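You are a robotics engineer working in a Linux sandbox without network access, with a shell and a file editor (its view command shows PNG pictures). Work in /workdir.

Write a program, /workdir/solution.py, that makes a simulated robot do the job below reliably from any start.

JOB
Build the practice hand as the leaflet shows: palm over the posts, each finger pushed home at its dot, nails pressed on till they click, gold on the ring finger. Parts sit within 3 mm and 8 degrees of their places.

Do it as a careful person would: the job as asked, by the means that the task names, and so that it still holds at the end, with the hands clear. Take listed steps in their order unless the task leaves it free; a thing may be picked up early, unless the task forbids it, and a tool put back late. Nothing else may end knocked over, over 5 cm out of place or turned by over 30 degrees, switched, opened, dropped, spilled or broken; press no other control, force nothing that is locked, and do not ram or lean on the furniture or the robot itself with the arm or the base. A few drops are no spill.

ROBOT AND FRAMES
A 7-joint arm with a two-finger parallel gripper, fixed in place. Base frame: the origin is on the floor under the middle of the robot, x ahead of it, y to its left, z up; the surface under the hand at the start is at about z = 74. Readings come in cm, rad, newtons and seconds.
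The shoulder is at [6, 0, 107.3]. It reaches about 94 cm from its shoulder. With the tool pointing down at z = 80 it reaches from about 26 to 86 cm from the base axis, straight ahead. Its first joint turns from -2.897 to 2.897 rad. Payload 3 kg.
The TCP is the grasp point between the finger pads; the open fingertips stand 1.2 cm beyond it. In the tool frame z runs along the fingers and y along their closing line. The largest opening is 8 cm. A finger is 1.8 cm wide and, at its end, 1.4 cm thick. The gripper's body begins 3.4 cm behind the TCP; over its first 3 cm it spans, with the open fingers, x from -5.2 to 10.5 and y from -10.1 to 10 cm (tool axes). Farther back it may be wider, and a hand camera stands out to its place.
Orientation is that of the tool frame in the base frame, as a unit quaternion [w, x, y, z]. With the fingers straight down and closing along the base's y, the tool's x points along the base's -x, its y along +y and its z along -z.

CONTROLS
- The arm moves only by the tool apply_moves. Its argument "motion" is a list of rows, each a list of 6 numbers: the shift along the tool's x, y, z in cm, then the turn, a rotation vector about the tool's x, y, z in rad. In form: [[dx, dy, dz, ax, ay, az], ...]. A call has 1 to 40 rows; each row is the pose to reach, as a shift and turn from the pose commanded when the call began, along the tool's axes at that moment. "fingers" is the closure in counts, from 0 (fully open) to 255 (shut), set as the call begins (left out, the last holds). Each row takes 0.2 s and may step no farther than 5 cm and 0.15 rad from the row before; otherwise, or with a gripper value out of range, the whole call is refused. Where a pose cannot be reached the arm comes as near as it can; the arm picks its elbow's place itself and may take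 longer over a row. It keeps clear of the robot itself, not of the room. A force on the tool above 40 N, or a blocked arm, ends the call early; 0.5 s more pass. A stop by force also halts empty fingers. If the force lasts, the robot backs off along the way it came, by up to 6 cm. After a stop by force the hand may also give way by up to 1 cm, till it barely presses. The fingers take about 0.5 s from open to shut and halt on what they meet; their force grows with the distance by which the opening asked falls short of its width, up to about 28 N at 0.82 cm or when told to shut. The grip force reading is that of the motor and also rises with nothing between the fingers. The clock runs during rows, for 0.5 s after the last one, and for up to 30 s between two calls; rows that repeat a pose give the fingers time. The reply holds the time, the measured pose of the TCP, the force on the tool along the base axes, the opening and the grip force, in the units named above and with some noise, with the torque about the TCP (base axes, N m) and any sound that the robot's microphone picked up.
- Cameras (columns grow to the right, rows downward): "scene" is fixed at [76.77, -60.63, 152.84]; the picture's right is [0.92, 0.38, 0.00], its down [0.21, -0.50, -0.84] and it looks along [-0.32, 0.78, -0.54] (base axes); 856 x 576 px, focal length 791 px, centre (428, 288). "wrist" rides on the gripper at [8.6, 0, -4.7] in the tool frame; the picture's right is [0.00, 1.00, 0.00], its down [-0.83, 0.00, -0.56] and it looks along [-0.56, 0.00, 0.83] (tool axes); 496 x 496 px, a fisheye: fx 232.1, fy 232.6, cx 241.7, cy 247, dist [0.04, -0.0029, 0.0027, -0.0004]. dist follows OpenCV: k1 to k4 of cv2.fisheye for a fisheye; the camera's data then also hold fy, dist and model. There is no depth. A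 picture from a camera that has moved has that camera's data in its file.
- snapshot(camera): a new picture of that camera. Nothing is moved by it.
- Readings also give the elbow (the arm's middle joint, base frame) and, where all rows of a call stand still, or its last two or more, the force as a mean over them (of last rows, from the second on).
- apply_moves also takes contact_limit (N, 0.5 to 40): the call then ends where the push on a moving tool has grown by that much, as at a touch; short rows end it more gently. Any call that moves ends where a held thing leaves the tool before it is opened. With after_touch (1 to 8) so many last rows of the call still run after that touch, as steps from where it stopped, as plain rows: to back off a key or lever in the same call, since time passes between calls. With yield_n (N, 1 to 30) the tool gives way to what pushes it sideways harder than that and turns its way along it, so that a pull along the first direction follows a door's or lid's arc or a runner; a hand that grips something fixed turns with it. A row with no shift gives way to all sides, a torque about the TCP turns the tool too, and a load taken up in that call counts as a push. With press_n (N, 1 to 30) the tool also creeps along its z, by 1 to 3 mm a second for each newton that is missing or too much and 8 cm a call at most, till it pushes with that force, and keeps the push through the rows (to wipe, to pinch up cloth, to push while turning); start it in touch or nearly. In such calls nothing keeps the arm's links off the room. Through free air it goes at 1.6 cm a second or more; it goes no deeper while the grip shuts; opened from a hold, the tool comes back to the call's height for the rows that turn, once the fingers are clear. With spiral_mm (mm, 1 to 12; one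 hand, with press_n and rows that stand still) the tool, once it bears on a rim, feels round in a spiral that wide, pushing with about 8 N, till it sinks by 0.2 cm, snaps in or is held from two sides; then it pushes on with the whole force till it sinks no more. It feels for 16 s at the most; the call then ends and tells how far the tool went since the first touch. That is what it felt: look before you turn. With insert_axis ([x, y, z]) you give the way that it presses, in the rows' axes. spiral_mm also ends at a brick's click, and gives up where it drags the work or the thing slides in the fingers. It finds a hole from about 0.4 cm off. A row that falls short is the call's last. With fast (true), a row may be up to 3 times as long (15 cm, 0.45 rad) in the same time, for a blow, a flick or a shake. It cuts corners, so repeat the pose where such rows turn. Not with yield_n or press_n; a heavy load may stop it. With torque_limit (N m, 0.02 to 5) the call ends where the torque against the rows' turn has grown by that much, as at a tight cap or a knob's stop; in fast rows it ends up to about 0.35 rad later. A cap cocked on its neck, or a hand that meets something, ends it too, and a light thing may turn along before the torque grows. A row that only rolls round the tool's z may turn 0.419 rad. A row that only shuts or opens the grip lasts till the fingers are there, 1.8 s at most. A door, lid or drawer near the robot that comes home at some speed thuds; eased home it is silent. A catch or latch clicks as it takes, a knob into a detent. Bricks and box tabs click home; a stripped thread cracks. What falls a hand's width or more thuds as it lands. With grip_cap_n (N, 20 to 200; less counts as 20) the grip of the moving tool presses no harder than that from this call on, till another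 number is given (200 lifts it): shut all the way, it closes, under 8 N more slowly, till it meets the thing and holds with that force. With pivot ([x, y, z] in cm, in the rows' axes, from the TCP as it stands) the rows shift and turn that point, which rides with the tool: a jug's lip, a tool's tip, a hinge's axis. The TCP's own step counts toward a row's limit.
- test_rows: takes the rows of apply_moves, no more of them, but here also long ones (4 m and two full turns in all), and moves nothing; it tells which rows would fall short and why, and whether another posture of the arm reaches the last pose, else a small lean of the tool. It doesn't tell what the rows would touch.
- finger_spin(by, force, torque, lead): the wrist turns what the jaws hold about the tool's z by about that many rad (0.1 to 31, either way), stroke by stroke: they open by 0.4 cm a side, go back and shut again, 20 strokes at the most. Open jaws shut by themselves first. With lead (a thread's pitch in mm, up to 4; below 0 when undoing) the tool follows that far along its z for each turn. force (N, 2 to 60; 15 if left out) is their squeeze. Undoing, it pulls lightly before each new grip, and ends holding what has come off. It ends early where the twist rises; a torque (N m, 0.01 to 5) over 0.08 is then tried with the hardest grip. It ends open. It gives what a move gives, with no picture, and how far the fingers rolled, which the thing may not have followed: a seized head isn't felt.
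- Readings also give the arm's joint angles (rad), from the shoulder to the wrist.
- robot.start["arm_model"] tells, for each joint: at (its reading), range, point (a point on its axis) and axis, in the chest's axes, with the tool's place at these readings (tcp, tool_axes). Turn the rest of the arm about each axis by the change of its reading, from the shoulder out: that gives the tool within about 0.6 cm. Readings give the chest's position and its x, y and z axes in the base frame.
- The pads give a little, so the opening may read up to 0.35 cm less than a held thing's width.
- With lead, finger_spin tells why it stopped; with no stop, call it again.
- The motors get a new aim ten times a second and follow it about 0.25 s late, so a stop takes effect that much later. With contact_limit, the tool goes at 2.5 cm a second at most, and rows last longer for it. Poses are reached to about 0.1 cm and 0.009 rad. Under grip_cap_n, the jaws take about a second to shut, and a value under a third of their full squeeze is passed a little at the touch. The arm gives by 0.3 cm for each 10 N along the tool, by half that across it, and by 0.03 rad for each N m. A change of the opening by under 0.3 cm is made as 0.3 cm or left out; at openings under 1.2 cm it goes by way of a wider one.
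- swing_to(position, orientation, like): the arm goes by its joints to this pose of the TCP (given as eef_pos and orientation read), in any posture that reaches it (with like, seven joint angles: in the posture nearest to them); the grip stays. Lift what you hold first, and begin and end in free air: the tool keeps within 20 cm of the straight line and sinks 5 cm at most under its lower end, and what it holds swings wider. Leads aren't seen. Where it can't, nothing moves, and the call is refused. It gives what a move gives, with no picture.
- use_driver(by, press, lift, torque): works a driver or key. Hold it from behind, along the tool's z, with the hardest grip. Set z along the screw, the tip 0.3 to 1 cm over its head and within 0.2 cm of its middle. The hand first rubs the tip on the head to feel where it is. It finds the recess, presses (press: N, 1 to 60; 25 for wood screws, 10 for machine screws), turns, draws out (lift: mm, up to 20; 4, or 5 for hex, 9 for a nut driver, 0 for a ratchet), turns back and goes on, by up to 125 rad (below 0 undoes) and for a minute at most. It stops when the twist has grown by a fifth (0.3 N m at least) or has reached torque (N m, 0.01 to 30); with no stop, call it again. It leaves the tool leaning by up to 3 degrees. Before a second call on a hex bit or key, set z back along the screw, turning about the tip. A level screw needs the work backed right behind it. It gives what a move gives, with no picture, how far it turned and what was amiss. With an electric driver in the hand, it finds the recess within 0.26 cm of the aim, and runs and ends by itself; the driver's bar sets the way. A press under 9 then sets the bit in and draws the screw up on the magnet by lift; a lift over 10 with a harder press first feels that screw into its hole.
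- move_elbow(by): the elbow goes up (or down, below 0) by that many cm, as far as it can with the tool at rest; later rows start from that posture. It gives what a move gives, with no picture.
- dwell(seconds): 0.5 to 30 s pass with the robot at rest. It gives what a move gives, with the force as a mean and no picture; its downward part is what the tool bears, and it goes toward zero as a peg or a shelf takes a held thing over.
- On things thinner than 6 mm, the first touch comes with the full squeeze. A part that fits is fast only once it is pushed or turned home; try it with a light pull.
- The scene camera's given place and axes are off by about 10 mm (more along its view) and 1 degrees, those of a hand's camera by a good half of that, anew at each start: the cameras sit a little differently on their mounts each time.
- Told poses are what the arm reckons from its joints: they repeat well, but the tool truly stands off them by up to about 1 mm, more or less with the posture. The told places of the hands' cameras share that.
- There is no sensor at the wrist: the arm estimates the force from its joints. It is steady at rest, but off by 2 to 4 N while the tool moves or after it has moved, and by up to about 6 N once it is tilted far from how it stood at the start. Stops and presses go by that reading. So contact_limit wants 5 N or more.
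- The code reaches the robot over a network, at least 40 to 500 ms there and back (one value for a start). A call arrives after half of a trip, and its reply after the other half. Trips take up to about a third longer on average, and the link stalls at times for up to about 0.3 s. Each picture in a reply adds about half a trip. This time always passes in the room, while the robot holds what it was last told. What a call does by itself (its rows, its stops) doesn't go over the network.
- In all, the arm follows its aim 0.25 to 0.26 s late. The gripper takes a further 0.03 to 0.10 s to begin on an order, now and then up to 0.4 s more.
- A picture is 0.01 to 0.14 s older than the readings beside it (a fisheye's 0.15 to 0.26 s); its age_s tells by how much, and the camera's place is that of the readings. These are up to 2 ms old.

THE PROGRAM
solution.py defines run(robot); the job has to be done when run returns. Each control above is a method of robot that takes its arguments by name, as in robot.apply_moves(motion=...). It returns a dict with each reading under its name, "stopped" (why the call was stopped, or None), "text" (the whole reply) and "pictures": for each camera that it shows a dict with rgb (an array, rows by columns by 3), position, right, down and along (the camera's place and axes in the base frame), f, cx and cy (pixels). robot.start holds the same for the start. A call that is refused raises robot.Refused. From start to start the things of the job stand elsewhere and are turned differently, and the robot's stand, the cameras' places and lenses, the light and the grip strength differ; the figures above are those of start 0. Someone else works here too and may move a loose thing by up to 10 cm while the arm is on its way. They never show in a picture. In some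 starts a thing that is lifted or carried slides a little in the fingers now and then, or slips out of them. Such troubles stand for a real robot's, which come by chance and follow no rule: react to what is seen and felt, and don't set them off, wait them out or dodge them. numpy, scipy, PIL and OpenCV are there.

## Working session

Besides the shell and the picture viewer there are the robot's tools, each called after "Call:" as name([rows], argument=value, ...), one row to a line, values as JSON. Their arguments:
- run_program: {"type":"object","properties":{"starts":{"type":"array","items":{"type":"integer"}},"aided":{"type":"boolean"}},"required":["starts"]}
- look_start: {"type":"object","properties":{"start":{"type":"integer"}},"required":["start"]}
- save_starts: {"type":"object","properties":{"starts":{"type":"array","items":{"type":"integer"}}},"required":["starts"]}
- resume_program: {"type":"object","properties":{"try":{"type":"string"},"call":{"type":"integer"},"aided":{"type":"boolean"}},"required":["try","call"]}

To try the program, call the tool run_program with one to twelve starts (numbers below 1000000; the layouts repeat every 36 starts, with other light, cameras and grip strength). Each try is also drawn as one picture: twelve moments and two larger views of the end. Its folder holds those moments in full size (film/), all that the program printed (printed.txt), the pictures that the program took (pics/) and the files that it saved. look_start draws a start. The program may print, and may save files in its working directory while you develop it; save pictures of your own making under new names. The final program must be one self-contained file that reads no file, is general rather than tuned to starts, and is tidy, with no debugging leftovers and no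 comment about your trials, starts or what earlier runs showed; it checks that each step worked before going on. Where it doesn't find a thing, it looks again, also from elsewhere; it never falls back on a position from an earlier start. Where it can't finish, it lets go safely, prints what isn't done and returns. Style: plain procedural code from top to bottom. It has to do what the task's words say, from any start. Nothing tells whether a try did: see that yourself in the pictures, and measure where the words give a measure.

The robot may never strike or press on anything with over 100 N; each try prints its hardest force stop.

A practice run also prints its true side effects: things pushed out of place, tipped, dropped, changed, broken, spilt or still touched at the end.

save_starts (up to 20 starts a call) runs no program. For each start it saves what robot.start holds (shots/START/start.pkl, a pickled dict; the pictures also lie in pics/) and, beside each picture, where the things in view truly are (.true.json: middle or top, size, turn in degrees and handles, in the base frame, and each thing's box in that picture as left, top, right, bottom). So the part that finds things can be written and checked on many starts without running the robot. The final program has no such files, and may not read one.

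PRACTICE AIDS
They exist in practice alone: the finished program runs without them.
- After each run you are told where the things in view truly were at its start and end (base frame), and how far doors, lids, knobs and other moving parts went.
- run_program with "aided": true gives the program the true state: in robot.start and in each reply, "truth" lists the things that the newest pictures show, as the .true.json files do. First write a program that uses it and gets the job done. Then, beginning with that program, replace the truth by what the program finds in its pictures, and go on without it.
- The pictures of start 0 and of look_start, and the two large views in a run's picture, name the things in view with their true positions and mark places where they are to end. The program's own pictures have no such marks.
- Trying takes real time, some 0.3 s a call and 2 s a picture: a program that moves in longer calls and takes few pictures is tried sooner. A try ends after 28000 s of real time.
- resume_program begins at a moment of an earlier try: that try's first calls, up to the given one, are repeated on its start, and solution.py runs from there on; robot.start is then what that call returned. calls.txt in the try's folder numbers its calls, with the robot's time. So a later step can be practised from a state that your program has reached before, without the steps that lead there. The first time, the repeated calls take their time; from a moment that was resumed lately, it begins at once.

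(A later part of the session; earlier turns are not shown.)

```bash
cd /workdir && ls && ls src runs && cat src/p1_head.py src/p2_motion.py
```

```text
build.sh
pics
runs
shots
solution.py
src
start0
t1.py
t2.py
t3.py
t4.py
t5.py
t6.py
t7.py
t8.py
tmp
tools.py
vis.py
runs:
003_start5
004_start24
005_start24
005_start27
005_start6
006_start24
007_start24
008_start24
009_start24
010_start24

src:
dev.py
dev_base.py
exp2.py
exp3.py
exp4.py
exp5.py
exp6.py
p1_head.py
p2_motion.py
p3_vision.py
p4_setup.py
"""Builds the practice hand: palm over the posts, fingers onto their pegs, nails into the fingertips.

Lengths are in cm, angles in rad, poses are 4 x 4 matrices. The frame of every part has z up and
x pointing from the fingertips towards the wrist. The tool's heading is the way its camera faces.
"""
import cv2
import numpy as np
from numpy.linalg import inv, norm
from scipy.ndimage import gaussian_filter1d
from scipy.spatial.transform import Rotation

# ---------------------------------------------------------------- the kit and the gripper

TABLE = 74.0
BOARD = 0.6                                  # thickness of the boards that the parts lie on
STAND_SIZE = (27.0, 25.0, 1.3)
POSTS_ON_STAND = (8.1, 1.18)                 # the point midway between the posts
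POST_PITCH, POST_HEIGHT = 3.69, 3.2
CUFF = (6.1, 5.2, 2.7)                       # the palm's frame lies under the middle of its cuff
HOLDER_HEIGHT = 1.4                          # of the tubes that the nails wait in
PIN_LENGTH = 0.5

# In the leaflet's order: length, width, the dot on the palm, the peg's direction, the dot's hue
# against skin (as an angle in the plane of log red/green and log green/blue).
FINGERS = {
    'ring': dict(length=7.56, width=1.7, knuckle=(-10.09, 1.11, 2.09), angle=-7.5, hue=152),
    'middle': dict(length=8.27, width=1.7, knuckle=(-10.38, -0.94, 2.09), angle=7.5, hue=237),
    'little': dict(length=5.97, width=1.6, knuckle=(-9.14, 2.99, 2.08), angle=-23.0, hue=96),
    'index': dict(length=7.08, width=1.7, knuckle=(-9.81, -2.91, 2.08), angle=22.5, hue=54),
    'thumb': dict(length=5.37, width=1.9, knuckle=(-6.32, -4.61, 2.19), angle=59.5, hue=298),
}
DOT_INSET, DOT_HEIGHT = 0.7, 1.6             # a finger's frame lies under its socket end
HOLE_INSET, HOLE_HEIGHT = 0.9, 1.2
PEG_LENGTH = 1.5

# Cross-sections of a nail, whose frame lies at the top of its pin: x, half width, height.
NAIL_SECTIONS = [(0.835, 0.287, 0.30), (0.756, 0.473, 0.37), (0.588, 0.631, 0.44), (0.291, 0.705, 0.53),
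                 (-0.104, 0.727, 0.57), (-0.5, 0.711, 0.56), (-0.896, 0.652, 0.53), (-1.291, 0.537, 0.46),
                 (-1.588, 0.383, 0.39), (-1.756, 0.234, 0.33), (-1.835, 0.114, 0.24)]
NAIL_WIDTH = 1.42

FULL_OPENING = 8.0
FINGERTIP = 1.2                              # how far the jaws reach beyond the TCP
TOOL_DOWN = np.diag([-1.0, 1.0, -1.0, 1.0])
TRAVEL_HEIGHT = TABLE + 11.0


class Trouble(Exception):
    """A step did not work out."""


# ---------------------------------------------------------------- poses

def frame(x=0.0, y=0.0, z=0.0, yaw=0.0):
    return twist([x, y, z, 0.0, 0.0, yaw])


def twist(vector):
    """The pose for a shift followed by a rotation vector."""
    pose = np.eye(4)
    pose[:3, :3] = cv2.Rodrigues(np.array(vector[3:6], float))[0]
    pose[:3, 3] = vector[:3]
    return pose


def untwist(pose):
    return np.r_[pose[:3, 3], Rotation.from_matrix(pose[:3, :3]).as_rotvec()]


def apply(pose, points):
    return np.asarray(points, float) @ pose[:3, :3].T + pose[:3, 3]


def raised(pose, height):
    return frame(z=height) @ pose


def at_height(pose, z):
    return raised(pose, z - pose[2, 3])


def wrap(angle):
    return (angle + np.pi) % (2 * np.pi) - np.pi


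def yaw_of(pose):
    """The yaw of a part, or the heading of the tool."""
    return np.arctan2(-pose[0, 1], pose[1, 1])


def levelled(pose):
    return frame(*pose[:3, 3], yaw_of(pose))


def tilt_of(pose):
    return np.arccos(np.clip(pose[2, 2], -1, 1))


def tool_at(point, heading, pitch=0.0, roll=0.0):
    """The tool at a point, fingers down; pitch swings the fingertips forward."""
    return frame(*point, heading) @ twist([0, 0, 0, 0, -pitch, 0]) @ twist([0, 0, 0, roll, 0, 0]) @ TOOL_DOWN


# ---------------------------------------------------------------- moving

def take_readings(bot, reply):
    w, x, y, z = reply['orientation']
    bot['tool'] = twist(np.r_[reply['eef_pos'], Rotation.from_quat([x, y, z, w]).as_rotvec()])
    bot['reply'] = reply
    return reply


def send(bot, poses, **options):
    """One call of the arm, which keeps track of the commanded pose that the next rows start from."""
    rows = [untwist(inv(bot['aim']) @ pose).tolist() for pose in poses]
    reply = take_readings(bot, bot['robot'].apply_moves(motion=rows, **options))
    off = untwist(inv(poses[-1]) @ bot['tool'])
    if reply['stopped'] or 'press_n' in options or norm(off[:3]) > 1.0 or norm(off[3:]) > 0.05:
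        bot['aim'] = bot['tool']
    else:
        bot['aim'] = poses[-1]
    return reply


def bearing(bot, point):
    """The direction from the shoulder to a point."""
    return np.arctan2(point[1] - bot['shoulder'][1], point[0] - bot['shoulder'][0])


def wrist_turn(bot, pose):
    """The tool's heading against its bearing, cut in the gap that the last joint cannot cross."""
    return wrap(yaw_of(pose) - bearing(bot, pose[:3, 3]) - np.pi / 4) + np.pi / 4


def spare_reach(bot, pose):
    """How much farther the arm could stretch with the tool at this pose."""
    axis = pose[:3, 2]
    offset = pose[:3, 3] - bot['hand_length'] * axis - bot['shoulder']
    along = offset @ axis
    return bot['arm_length'] - np.hypot(along, norm(offset - along * axis) - bot['wrist_offset'])


def path(bot, start, end, step):
    """Poses from start to end, at most step apart, with the wrist turning the way it is free to."""
    headings = [bearing(bot, pose[:3, 3]) + wrist_turn(bot, pose) for pose in (start, end)]
    turn = headings[1] - headings[0]
    if norm(end[:3, 3] - start[:3, 3]) < 5 and abs(wrap(turn)) < 0.3:
        turn = wrap(turn)
    lean = inv(levelled(start)) @ start
    more_lean = untwist(inv(lean) @ inv(levelled(end)) @ end)
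    shift = end[:3, 3] - start[:3, 3]
    count = int(max(norm(shift) / step, (abs(turn) + norm(more_lean[3:])) / 0.13)) + 1
    return [frame(*(start[:3, 3] + part * shift), headings[0] + part * turn) @ lean @ twist(part * more_lean)
            for part in np.arange(1, count + 1) / count]


def move(bot, *stations, step=4.0, **options):
    """Takes the tool through these poses and gives the last reply; a stop ends the way early."""
    poses = [bot['aim']]
    for station in stations:
        poses += path(bot, poses[-1], station, step) + [station]
    for first in range(1, len(poses), 40):
        reply = send(bot, poses[first:first + 40], **options)
        if reply['stopped']:
            break
    return reply


def go(bot, *stations, step=4.0, **options):
    """A move through free air, which has to arrive."""
    reply = move(bot, *stations, step=step, **options)
    if reply['stopped'] or norm(bot['tool'][:3, 3] - stations[-1][:3, 3]) > 1.0:
        raise Trouble('the arm did not get where it was sent (%s)' % reply['stopped'])
    bot['aim'] = frame(*0.25 * (bot['tool'][:3, 3] - bot['aim'][:3, 3])) @ bot['aim']


def travel(bot, pose, step=4.0, **options):
    """Up, over everything on the table, and down to a pose."""
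    here = bot['aim']
    if norm(pose[:2, 3] - here[:2, 3]) < 2 and abs(wrap(yaw_of(pose) - yaw_of(here))) < 0.2:
        return go(bot, pose, step=step, **options)
    stations = [at_height(end, TRAVEL_HEIGHT) for end in (here, pose) if end[2, 3] < TRAVEL_HEIGHT - 0.5]
    return go(bot, *stations, pose, step=step, **options)


def counts(opening):
    return int(round(255 * (1 - np.clip(opening / FULL_OPENING, 0, 1))))


def set_jaws(bot, opening):
    """Drives the jaws to an opening and gives the width that they reach."""
    return send(bot, [bot['aim']] * 2, fingers=counts(opening))['width']
```

```bash
cd /workdir && cat src/p3_vision.py src/p4_setup.py
```

```text
# ---------------------------------------------------------------- cameras

def told_pose(picture):
    left, _, right = np.linalg.svd(np.c_[picture['right'], picture['down'], picture['along']])
    pose = frame(*picture['position'])
    pose[:3, :3] = left @ right
    return pose


def make_view(picture, tool, gains):
    """A picture, smoothed and white-balanced, with its lens and the pose of the tool."""
    image = cv2.GaussianBlur(np.asarray(picture['rgb'], np.float32), (0, 0), 0.6) * np.float32(gains)
    lens = {key: picture[key] for key in ('f', 'fy', 'cx', 'cy', 'dist') if key in picture}
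    return dict(image=image, lens=lens, tool=tool)


def look(bot):
    picture = bot['robot'].snapshot(camera='wrist')['pictures']['wrist']
    view = make_view(picture, told_pose(picture) @ inv(bot['told_mount']), bot['gains'])
    view['opening'] = bot['reply']['width']
    return view


def camera_of(bot, view):
    return view['camera'] if 'camera' in view else view['tool'] @ bot['mount']


def project(lens, points):
    """Pixels of points that are given in the camera's frame."""
    x, y, z = points[..., 0], points[..., 1], points[..., 2]
    if 'dist' in lens:
        radius = np.hypot(x, y) + 1e-9
        angle = np.arctan2(radius, z)
        scale = angle * np.polyval(np.r_[lens['dist'][::-1], 1.0], np.minimum(angle, 1.5) ** 2) / radius
    else:
        scale = 1 / np.maximum(z, 1e-3)
    return np.stack([lens['cx'] + lens['f'] * scale * x, lens['cy'] + lens.get('fy', lens['f']) * scale * y], -1)


def in_sight(bot, view, points):
    """Which points (in the camera's frame) are in the picture and not behind the gripper."""
    pixels = project(view['lens'], points)
    rows, columns = view['image'].shape[:2]
    seen = (pixels[..., 0] > 3) & (pixels[..., 0] < columns - 4) & (pixels[..., 1] > 3) & (pixels[..., 1] < rows - 4)
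    if 'camera' in view:
        return seen
    seen &= points[..., 2] > np.cos(1.04) * norm(points, axis=-1)
    eye = bot['mount'][:3, 3]
    ray = points @ bot['mount'][:3, :3].T
    forward = np.maximum(-ray[..., 0], 1e-6)
    beyond = forward > eye[0] - 1.0
    height = eye[2] + ray[..., 2] * (eye[0] - 1.0) / forward
    side = np.abs(eye[1] + ray[..., 1] * np.minimum((eye[0] + 1.0) / forward, 1.0))
    jaw = beyond & (height < FINGERTIP + 0.3) & (side > view['opening'] / 2 - 0.15)
    body = beyond & (ray[..., 2] < 0.3 * forward)
    return seen & ~jaw & ~body


def sample(image, pixels, method=cv2.INTER_LINEAR):
    return cv2.remap(image, pixels.astype(np.float32), None, method)


def top_view(bot, view, plane, half, cell):
    """The picture laid on a square of a frame's xy plane, and which of its cells are seen."""
    steps = cell * np.arange(-round(half / cell), round(half / cell) + 1)
    x, y = np.meshgrid(steps, steps)
    points = apply(inv(camera_of(bot, view)) @ plane, np.stack([x, y, 0 * x], -1))
    return sample(view['image'], project(view['lens'], points)), in_sight(bot, view, points)


# ---------------------------------------------------------------- colours

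def chroma(colours):
    """Log red/green and log green/blue, which shade leaves alone."""
    logs = np.log(np.maximum(colours, 0) + 12)
    return logs[..., 0] - logs[..., 1], logs[..., 1] - logs[..., 2]


def ramp(values, low, high):
    return np.clip((values - low) / (high - low), 0, 1)


def contrast(colours, kind):
    """A measure that is higher inside a patch of this kind than around it."""
    if kind in FINGERS:
        hue = np.radians(FINGERS[kind]['hue'])
        red, yellow = chroma(colours)
        return float(np.cos(hue)) * red + float(np.sin(hue)) * yellow
    if kind == 'brass':
        red, yellow = chroma(colours)
        return 0.3 * red + yellow
    weights = {'hole': (-0.4, -0.4, -0.2), 'white': (0.2, 0.3, 0.5), 'red': (1.0, -1.2, 0.0),
               'gold': (0.3, 0.9, -1.5), 'skin': (1.0, 0.2, -1.0)}[kind]
    return colours @ np.float32(weights) / 100


def spot(values, radius):
    """The mean over a disc less the mean over a ring around it; the radius is in cells."""
    size = int(np.ceil(1.7 * radius))
    distance = np.hypot(*np.mgrid[-size:size + 1, -size:size + 1]) / radius
    disc, ring = distance < 0.9, (distance > 1.1) & (distance <= 1.7)
    return cv2.filter2D(values, -1, np.float32(disc / disc.sum() - ring / ring.sum()))


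def likeness(colours, kind, cell):
    """How much each cell of a top view looks like this kind of thing, from 0 to 1."""
    red, yellow = chroma(colours)
    light = colours.mean(-1)
    if kind in FINGERS:
        red, yellow = spot(red, 0.32 / cell), spot(yellow, 0.32 / cell)
        off = wrap(np.arctan2(yellow, red) - np.radians(FINGERS[kind]['hue']))
        return ramp(np.hypot(red, yellow), 0.05, 0.7) * ramp(np.abs(off), 0.6, 0.3)
    if kind == 'hole':
        return ramp(-spot(np.log(light + 12), 0.2 / cell), 0.05, 0.9)
    if kind == 'skin':
        return ramp(np.minimum(red, yellow), 0.05, 0.12) * ramp(np.maximum(red, yellow), 0.7, 0.55) * ramp(light, 30, 55)
    if kind == 'white':
        return ramp(light, 60, 130) * ramp(red, 0.2, 0.12)
    if kind == 'stand':
        return ramp(red - yellow, 0.06, 0.2) * ramp(light, 130, 90) * ramp(red, 0.55, 0.4)
    if kind == 'brass':
        return ramp(yellow, 0.05, 0.45) * ramp(red, 0.0, 0.15)
    if kind == 'red':
        return ramp(red, 0.55, 0.9) * ramp(yellow, 0.35, 0.15)
    return ramp(yellow, 0.4, 0.65) * ramp(red, 0.5, 0.35) * ramp(light, 35, 55)


# ---------------------------------------------------------------- finding things roughly

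def spread(kind, weight, points):
    """Probes for one kind of colour; a negative weight asks for its absence."""
    return [(kind, x, y, weight / len(points)) for x, y in points]


def lattice(xs, ys):
    return [(x, y) for x in xs for y in ys]


def match(bot, view, plane, probes, within, yaws, cell):
    """The pose near a plane's origin where the probes agree best with a view, and its score up to 1."""
    margin = int(max(np.hypot(x, y) for _, x, y, _ in probes) / cell) + 2
    size = int(round(within / cell))
    colours, seen = top_view(bot, view, plane, (size + margin) * cell, cell)
    maps = {kind: np.float32(cv2.GaussianBlur(likeness(colours, kind, cell), (0, 0), 0.8) * seen)
            for kind in {probe[0] for probe in probes}}
    best, pose = -np.inf, plane
    for yaw in yaws:
        score = np.zeros((2 * size + 1, 2 * size + 1), np.float32)
        for kind, x, y, weight in probes:
            column = margin + round((x * np.cos(yaw) - y * np.sin(yaw)) / cell)
            row = margin + round((x * np.sin(yaw) + y * np.cos(yaw)) / cell)
            score += np.float32(weight) * maps[kind][row:row + 2 * size + 1, column:column + 2 * size + 1]
        _, top, _, (column, row) = cv2.minMaxLoc(cv2.GaussianBlur(score, (0, 0), 1.0))
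        if top > best:
            best, pose = top, plane @ frame((column - size) * cell, (row - size) * cell, 0, yaw)
    return pose, best / sum(max(probe[3], 0) for probe in probes)


def find(bot, view, model, guess, within, turn=np.pi, cell=0.1):
    """Looks for a level thing within a distance and an angle of a guess."""
    centre = frame(*model['centre'])
    probes = [(kind, x - centre[0, 3], y - centre[1, 3], weight) for kind, x, y, weight in model['probes']]
    extent = max(np.hypot(x, y) for _, x, y, _ in probes)
    yaws = np.linspace(-turn, turn, 2 * int(turn * extent / (2.5 * cell)) + 3)
    pose, score = match(bot, view, levelled(guess) @ centre, probes, within, yaws, cell)
    return pose @ inv(centre), score


# ---------------------------------------------------------------- measuring things by their outlines

def outline(points, spacing):
    """Evenly spaced points on the outline of a convex cloud, seen from the origin, and steps along it."""
    ahead = points.mean(0) / norm(points.mean(0))
    across = np.cross([0.0, 1.0, 0.0], ahead)
    flat = np.c_[points @ across, points @ np.cross(ahead, across)] / (norm(across) * points @ ahead)[:, None]
    first = cv2.convexHull(np.float32(100 * flat), returnPoints=False)[:, 0]
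    second = np.roll(first, -1)
    lengths = np.r_[0, np.cumsum(norm(flat[second] - flat[first], axis=1))]
    count = max(12, int(lengths[-1] / spacing))
    places = (np.arange(count) + 0.5) * lengths[-1] / count
    side = np.searchsorted(lengths, places) - 1
    steps = points[second[side]] - points[first[side]]
    return points[first[side]] + steps * ((places - lengths[side]) / np.diff(lengths)[side])[:, None], steps


def trace(bot, view, pose, patch, reach):
    """Searches the picture across the outline of a patch for its edge, up to reach pixels either way."""
    to_camera = inv(camera_of(bot, view)) @ pose
    cloud = apply(to_camera, patch['points'])
    if cloud[:, 2].min() < 1.0:
        return None
    points, steps = outline(cloud, 1.6 / view['lens']['f'])
    pixels = project(view['lens'], points)
    tangents = project(view['lens'], points + 0.01 * steps) - pixels
    normals = np.c_[tangents[:, 1], -tangents[:, 0]] / (norm(tangents, axis=1, keepdims=True) + 1e-12)
    normals *= np.sign(np.sum(normals * (pixels - pixels.mean(0))))
    own = apply(inv(to_camera), points)
    usable = in_sight(bot, view, points)
    if patch.get('whole') and usable.mean() < 0.9:
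        return None
    if 'keep' in patch:
        usable &= patch['keep'](own, inv(to_camera)[:3, 3])
    if usable.sum() < 6:
        return None
    own, pixels, normals = own[usable], pixels[usable], normals[usable]
    offsets = np.arange(-reach - 1.5, reach + 1.6, 0.25)
    colours = sample(view['image'], pixels[:, None] + normals[:, None] * offsets[:, None], cv2.INTER_CUBIC)
    fall = -4 * gaussian_filter1d(contrast(colours, patch['kind']), 2.5, axis=1, order=1, mode='nearest')
    peak = np.argmax(fall[:, 5:-5], axis=1) + 5
    before, top, after = (fall[np.arange(len(peak)), peak + shift] for shift in (-1, 0, 1))
    offset = offsets[peak] + 0.25 * np.clip(0.5 * (before - after) / np.minimum(before - 2 * top + after, -1e-9), -1, 1)
    sharp = (top >= before) & (top >= after) & (top > max(0.3 * np.percentile(top, 75), 0.015))
    return dict(view=view, patch=patch, points=own[sharp], normals=normals[sharp], sought=len(own),
                edges=(pixels + normals * offset[:, None])[sharp])


def misfit(edge, to_camera):
    """How far the model's outline lies outside the traced edge, in pixels."""
    gaps = np.sum((project(edge['view']['lens'], apply(to_camera, edge['points'])) - edge['edges']) * edge['normals'], 1)
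    return gaps - gaps.mean() if edge['patch'].get('whole') and len(gaps) else gaps


def solve(residuals, play, softness):
    """Robust Gauss-Newton from zero; play holds each parameter's likely size, 0 for a fixed one."""
    play = np.asarray(play, float)
    free = np.flatnonzero(play)
    values = np.zeros(len(play))
    for _ in range(5):
        errors = residuals(values)
        slopes = np.stack([(residuals(values + 1e-4 * np.eye(len(play))[k]) - errors) / 1e-4 for k in free], 1)
        weighted = slopes.T / (1 + (errors / softness) ** 2)
        stiffness = 1 / play[free] ** 2
        values[free] -= np.linalg.solve(weighted @ slopes + np.diag(stiffness), weighted @ errors + stiffness * values[free])
    return values


def measure(bot, views, model, pose, play, reaches=(4, 2.5, 1.5)):
    """Fits a model's outlines to the views. Gives the pose, the share of outline found, and the edges."""
    centre = frame(*model['centre'])
    for reach in reaches:
        edges = [trace(bot, view, pose, patch, reach) for view in views for patch in model['patches']]
        edges = [edge for edge in edges if edge]
        if sum(len(edge['points']) for edge in edges) < 12:
            return pose, 0.0, []
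        cameras = [inv(camera_of(bot, edge['view'])) for edge in edges]

        def residuals(values):
            moved = pose @ centre @ twist(values) @ inv(centre)
            return np.concatenate([misfit(edge, camera @ moved) for edge, camera in zip(edges, cameras)])

        pose = pose @ centre @ twist(solve(residuals, play, max(0.5, reach / 3))) @ inv(centre)
    found = sum(np.sum(np.abs(misfit(edge, camera @ pose)) < 1.0) for edge, camera in zip(edges, cameras))
    return pose, found / sum(edge['sought'] for edge in edges), edges


LYING = (1, 1, 0, 0, 0, 0.2)                 # the play of a thing on a known surface
LEVEL = (1, 1, 0.5, 0, 0, 0.2)               # ... of a level thing at any height
LOOSE = (1, 1, 0.5, 0.2, 0.2, 0.2)


# ---------------------------------------------------------------- what the things look like

def circle(x, y, z, radius):
    angles = np.linspace(0, 2 * np.pi, 24, endpoint=False)
    return np.c_[x + radius * np.cos(angles), y + radius * np.sin(angles), z + 0 * angles]


def dot_patch(name, x, y, z):
    dome = [circle(x, y, z + 0.1 * np.sin(angle), 0.32 * np.cos(angle)) for angle in (0, 0.5, 0.9, 1.3)]
    return dict(kind=name, points=np.concatenate(dome), whole=True)


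def cuff_edges(points, eye):
    """The edges of the cuff's top that stand against the background, short of its corners."""
    half = np.array(CUFF[:2]) / 2
    near_edge = np.abs(points[:, :2]) > half - 0.25
    side_hidden = np.sign(points[:, :2]) * eye[:2] < half
    return np.any(near_edge & side_hidden & (np.abs(points[:, :2]) > half - 1e-3), axis=1) & ~np.all(near_edge, axis=1)


def palm_model():
    dots = [dot_patch(name, *finger['knuckle']) for name, finger in FINGERS.items()]
    top = np.array([(x * CUFF[0] / 2, y * CUFF[1] / 2, CUFF[2]) for x, y in lattice((-1, 1), (-1, 1))])
    probes = (spread('skin', 1, lattice((-8.2, -6.6, -5), (-2, 0, 2)) + [(-5.6, -3.6)])
              + spread('white', 1, lattice((-2, 0, 2), (-1.6, 1.6)))
              + spread('skin', -1, lattice((-2, 0, 2), (-1.6, 1.6)) + [(-12.3, 0), (-8.8, -5.4), (-6, 5), (-3, -5.5)])
              + [(name, *finger['knuckle'][:2], 0.3) for name, finger in FINGERS.items()])
    return dict(centre=(-5, 0, 2.1), probes=probes, patches=dots + [dict(kind='white', points=top, keep=cuff_edges)])


def finger_model(name):
    length = FINGERS[name]['length']
    along = np.linspace(-1.7, 1.7 - length, 4)
    probes = (spread('skin', 1, lattice(along, (-0.35, 0.35)) + [(0.4 - length, 0)])
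              + spread('skin', -0.6, lattice(along, (-1.5, 1.5)) + [(-length - 0.9, 0)])
              + [(name, -DOT_INSET, 0, 1.0), ('hole', HOLE_INSET - length, 0, 0.5)])
    hole = dict(kind='hole', points=circle(HOLE_INSET - length, 0, HOLE_HEIGHT, 0.19), whole=True)
    return dict(centre=(-length / 2, 0, 1.4), probes=probes, patches=[dot_patch(name, -DOT_INSET, 0, DOT_HEIGHT), hole])


def nail_model(colour):
    arch = np.linspace(0, np.pi, 11)
    shell = [np.c_[x + 0 * arch, half * np.cos(arch), 0.02 + (top - 0.02) * np.sin(arch)] for x, half, top in NAIL_SECTIONS]
    rim = [[(x, 0.9 * half, -0.06), (x, -0.9 * half, -0.06)] for x, half, _ in NAIL_SECTIONS]
    inside = [(x, side * (half - 0.15)) for x, half, _ in NAIL_SECTIONS[2:9] for side in (-1, 1)] + [(0.65, 0), (-1.65, 0)]
    outside = [(x, side * (half + 0.25)) for x, half, _ in NAIL_SECTIONS[1:10] for side in (-1, 1)] + [(1.15, 0), (-2.15, 0)]
    return dict(centre=(-0.5, 0, 0.2), probes=spread(colour, 1, inside) + spread(colour, -1, outside),
                patches=[dict(kind=colour, points=np.concatenate(shell + rim))])


def posts_model():
    """The two posts, in the frame that the palm will have on them."""
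    places = (-POST_PITCH / 2, POST_PITCH / 2)
    patches = [dict(kind='brass', points=np.concatenate([circle(x, 0, 0.15, 0.36), circle(x, 0, POST_HEIGHT - 0.45, 0.36),
                                                         circle(x, 0, POST_HEIGHT - 0.1, 0.25)])) for x in places]
    probes = (spread('brass', 1, [(x + shift, 0) for x in places for shift in (-0.5, 0, 0.5)])
              + spread('brass', -1, lattice(places, (-1.0, 1.0))))
    return dict(centre=(0, 0, POST_HEIGHT / 2), probes=probes, patches=patches)


def stand_model():
    x, y = STAND_SIZE[0] / 2, STAND_SIZE[1] / 2
    spots = np.linspace(-0.8, 0.8, 5)

    def rim(out):
        return lattice((-x - out, x + out), y * spots) + lattice(x * spots, (-y - out, y + out))

    probes = spread('stand', 1, rim(-0.8)) + spread('stand', 0.5, rim(-5)) + spread('stand', -1, rim(1.2))
    return dict(centre=(0, 0, 0), probes=probes)


def seat_of(name):
    """Where a finger belongs, in the palm's frame."""
    finger = FINGERS[name]
    return frame(*finger['knuckle'][:2], 0, np.radians(finger['angle'])) @ frame(-DOT_INSET)


def bed_of(name):
    """Where a nail belongs, in its finger's frame."""
    return frame(HOLE_INSET - FINGERS[name]['length'], 0, HOLE_HEIGHT)


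# ---------------------------------------------------------------- getting ready

def connect(robot):
    """The program's state: the robot's last readings, the arm's measures and the hand camera's mount."""
    start, arm = robot.start, robot.start['arm_model']
    shoulder, elbow, wrist, flange = (np.array(arm['point'][k]) for k in (1, 3, 5, 6))
    axis = np.array(arm['tool_axes'][2])
    hand = np.array(arm['tcp']) - wrist
    bot = dict(robot=robot, gains=np.ones(3), shoulder=shoulder + start['chest position'],
               arm_length=norm(elbow - shoulder) + norm(wrist - elbow),
               hand_length=abs(hand @ axis), wrist_offset=norm(np.cross(hand, axis)))
    take_readings(bot, start)
    bot['told_mount'] = inv(bot['tool']) @ told_pose(start['pictures']['wrist'])
    bot['mount'], bot['aim'] = bot['told_mount'], bot['tool']
    return bot


def white_balance(colours):
    """Gains that make the table top grey; it is the commonest colour around the kit."""
    colours = colours.reshape(-1, 3)
    light = colours.mean(1)
    typical = np.median(colours[light > 0.7 * np.percentile(light, 70)], axis=0)
    return typical.mean() / typical


def viewpoint(bot, point, heading, distance, slant, roll=0.0):
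    """A tool pose whose camera sees a point from a distance, at a slant from the vertical."""
    sight = frame(yaw=heading) @ twist([0, 0, 0, roll, 0, 0])
    eye = np.asarray(point) - distance * apply(sight, [np.sin(slant), 0, -np.cos(slant)])
    for pitch in np.radians(np.arange(0, 31, 5)) + min(slant - 0.35, 0):
        pose = tool_at((0, 0, 0), heading, pitch, roll)
        pose[:3, 3] = eye - pose[:3, :3] @ bot['told_mount'][:3, 3]
        if spare_reach(bot, pose) > 2.0:
            return pose
    pull = 2.0 - spare_reach(bot, pose)
    towards = bearing(bot, pose[:3, 3])
    return frame(-1.2 * pull * np.cos(towards), -1.2 * pull * np.sin(towards)) @ pose


def calibrate(bot, palm):
    """Finds how the camera really sits on the hand, from views of the palm from many sides."""
    model = palm_model()
    middle = apply(palm, model['centre'])
    ahead = bearing(bot, middle)
    edges = []
    for turn, distance, slant, roll in [(0, 17, 25, 0), (0, 16, 10, 20), (0, 16, 10, -20), (0, 16, -8, 0),
                                        (-60, 16, 20, 0), (0, 22, 35, 0), (60, 16, 20, 0), (120, 17, 20, 0)]:
        go(bot, viewpoint(bot, middle, ahead + np.radians(turn), distance, np.radians(slant), np.radians(roll)))
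        view = look(bot)
        pose, score = find(bot, view, model, palm, 2.5, 0.15)
        pose, share, traced = measure(bot, [view], model, pose, LOOSE, (6, 4, 2.5, 1.5))
        print('calib', turn, round(score, 2), round(share, 2), untwist(pose).round(2))
        if share > 0.6:
            edges += traced

    def residuals(values):
        mount, pose = bot['told_mount'] @ twist(values[:6]), palm @ twist(values[6:])
        return np.concatenate([misfit(edge, inv(edge['view']['tool'] @ mount) @ pose) for edge in edges])

    play = [0.5] * 3 + [0.012] * 3 + [2, 2, 1, 0.1, 0.1, 0.2]
    values = solve(residuals, play, 20.0)
    first = values
    values = first + solve(lambda more: residuals(first + more), play, 1.0)
    print('mount', values[:6].round(4), 'rms', np.median(np.abs(residuals(values))))
    bot['mount'] = bot['told_mount'] @ twist(values[:6])
    return palm @ twist(values[6:])
```

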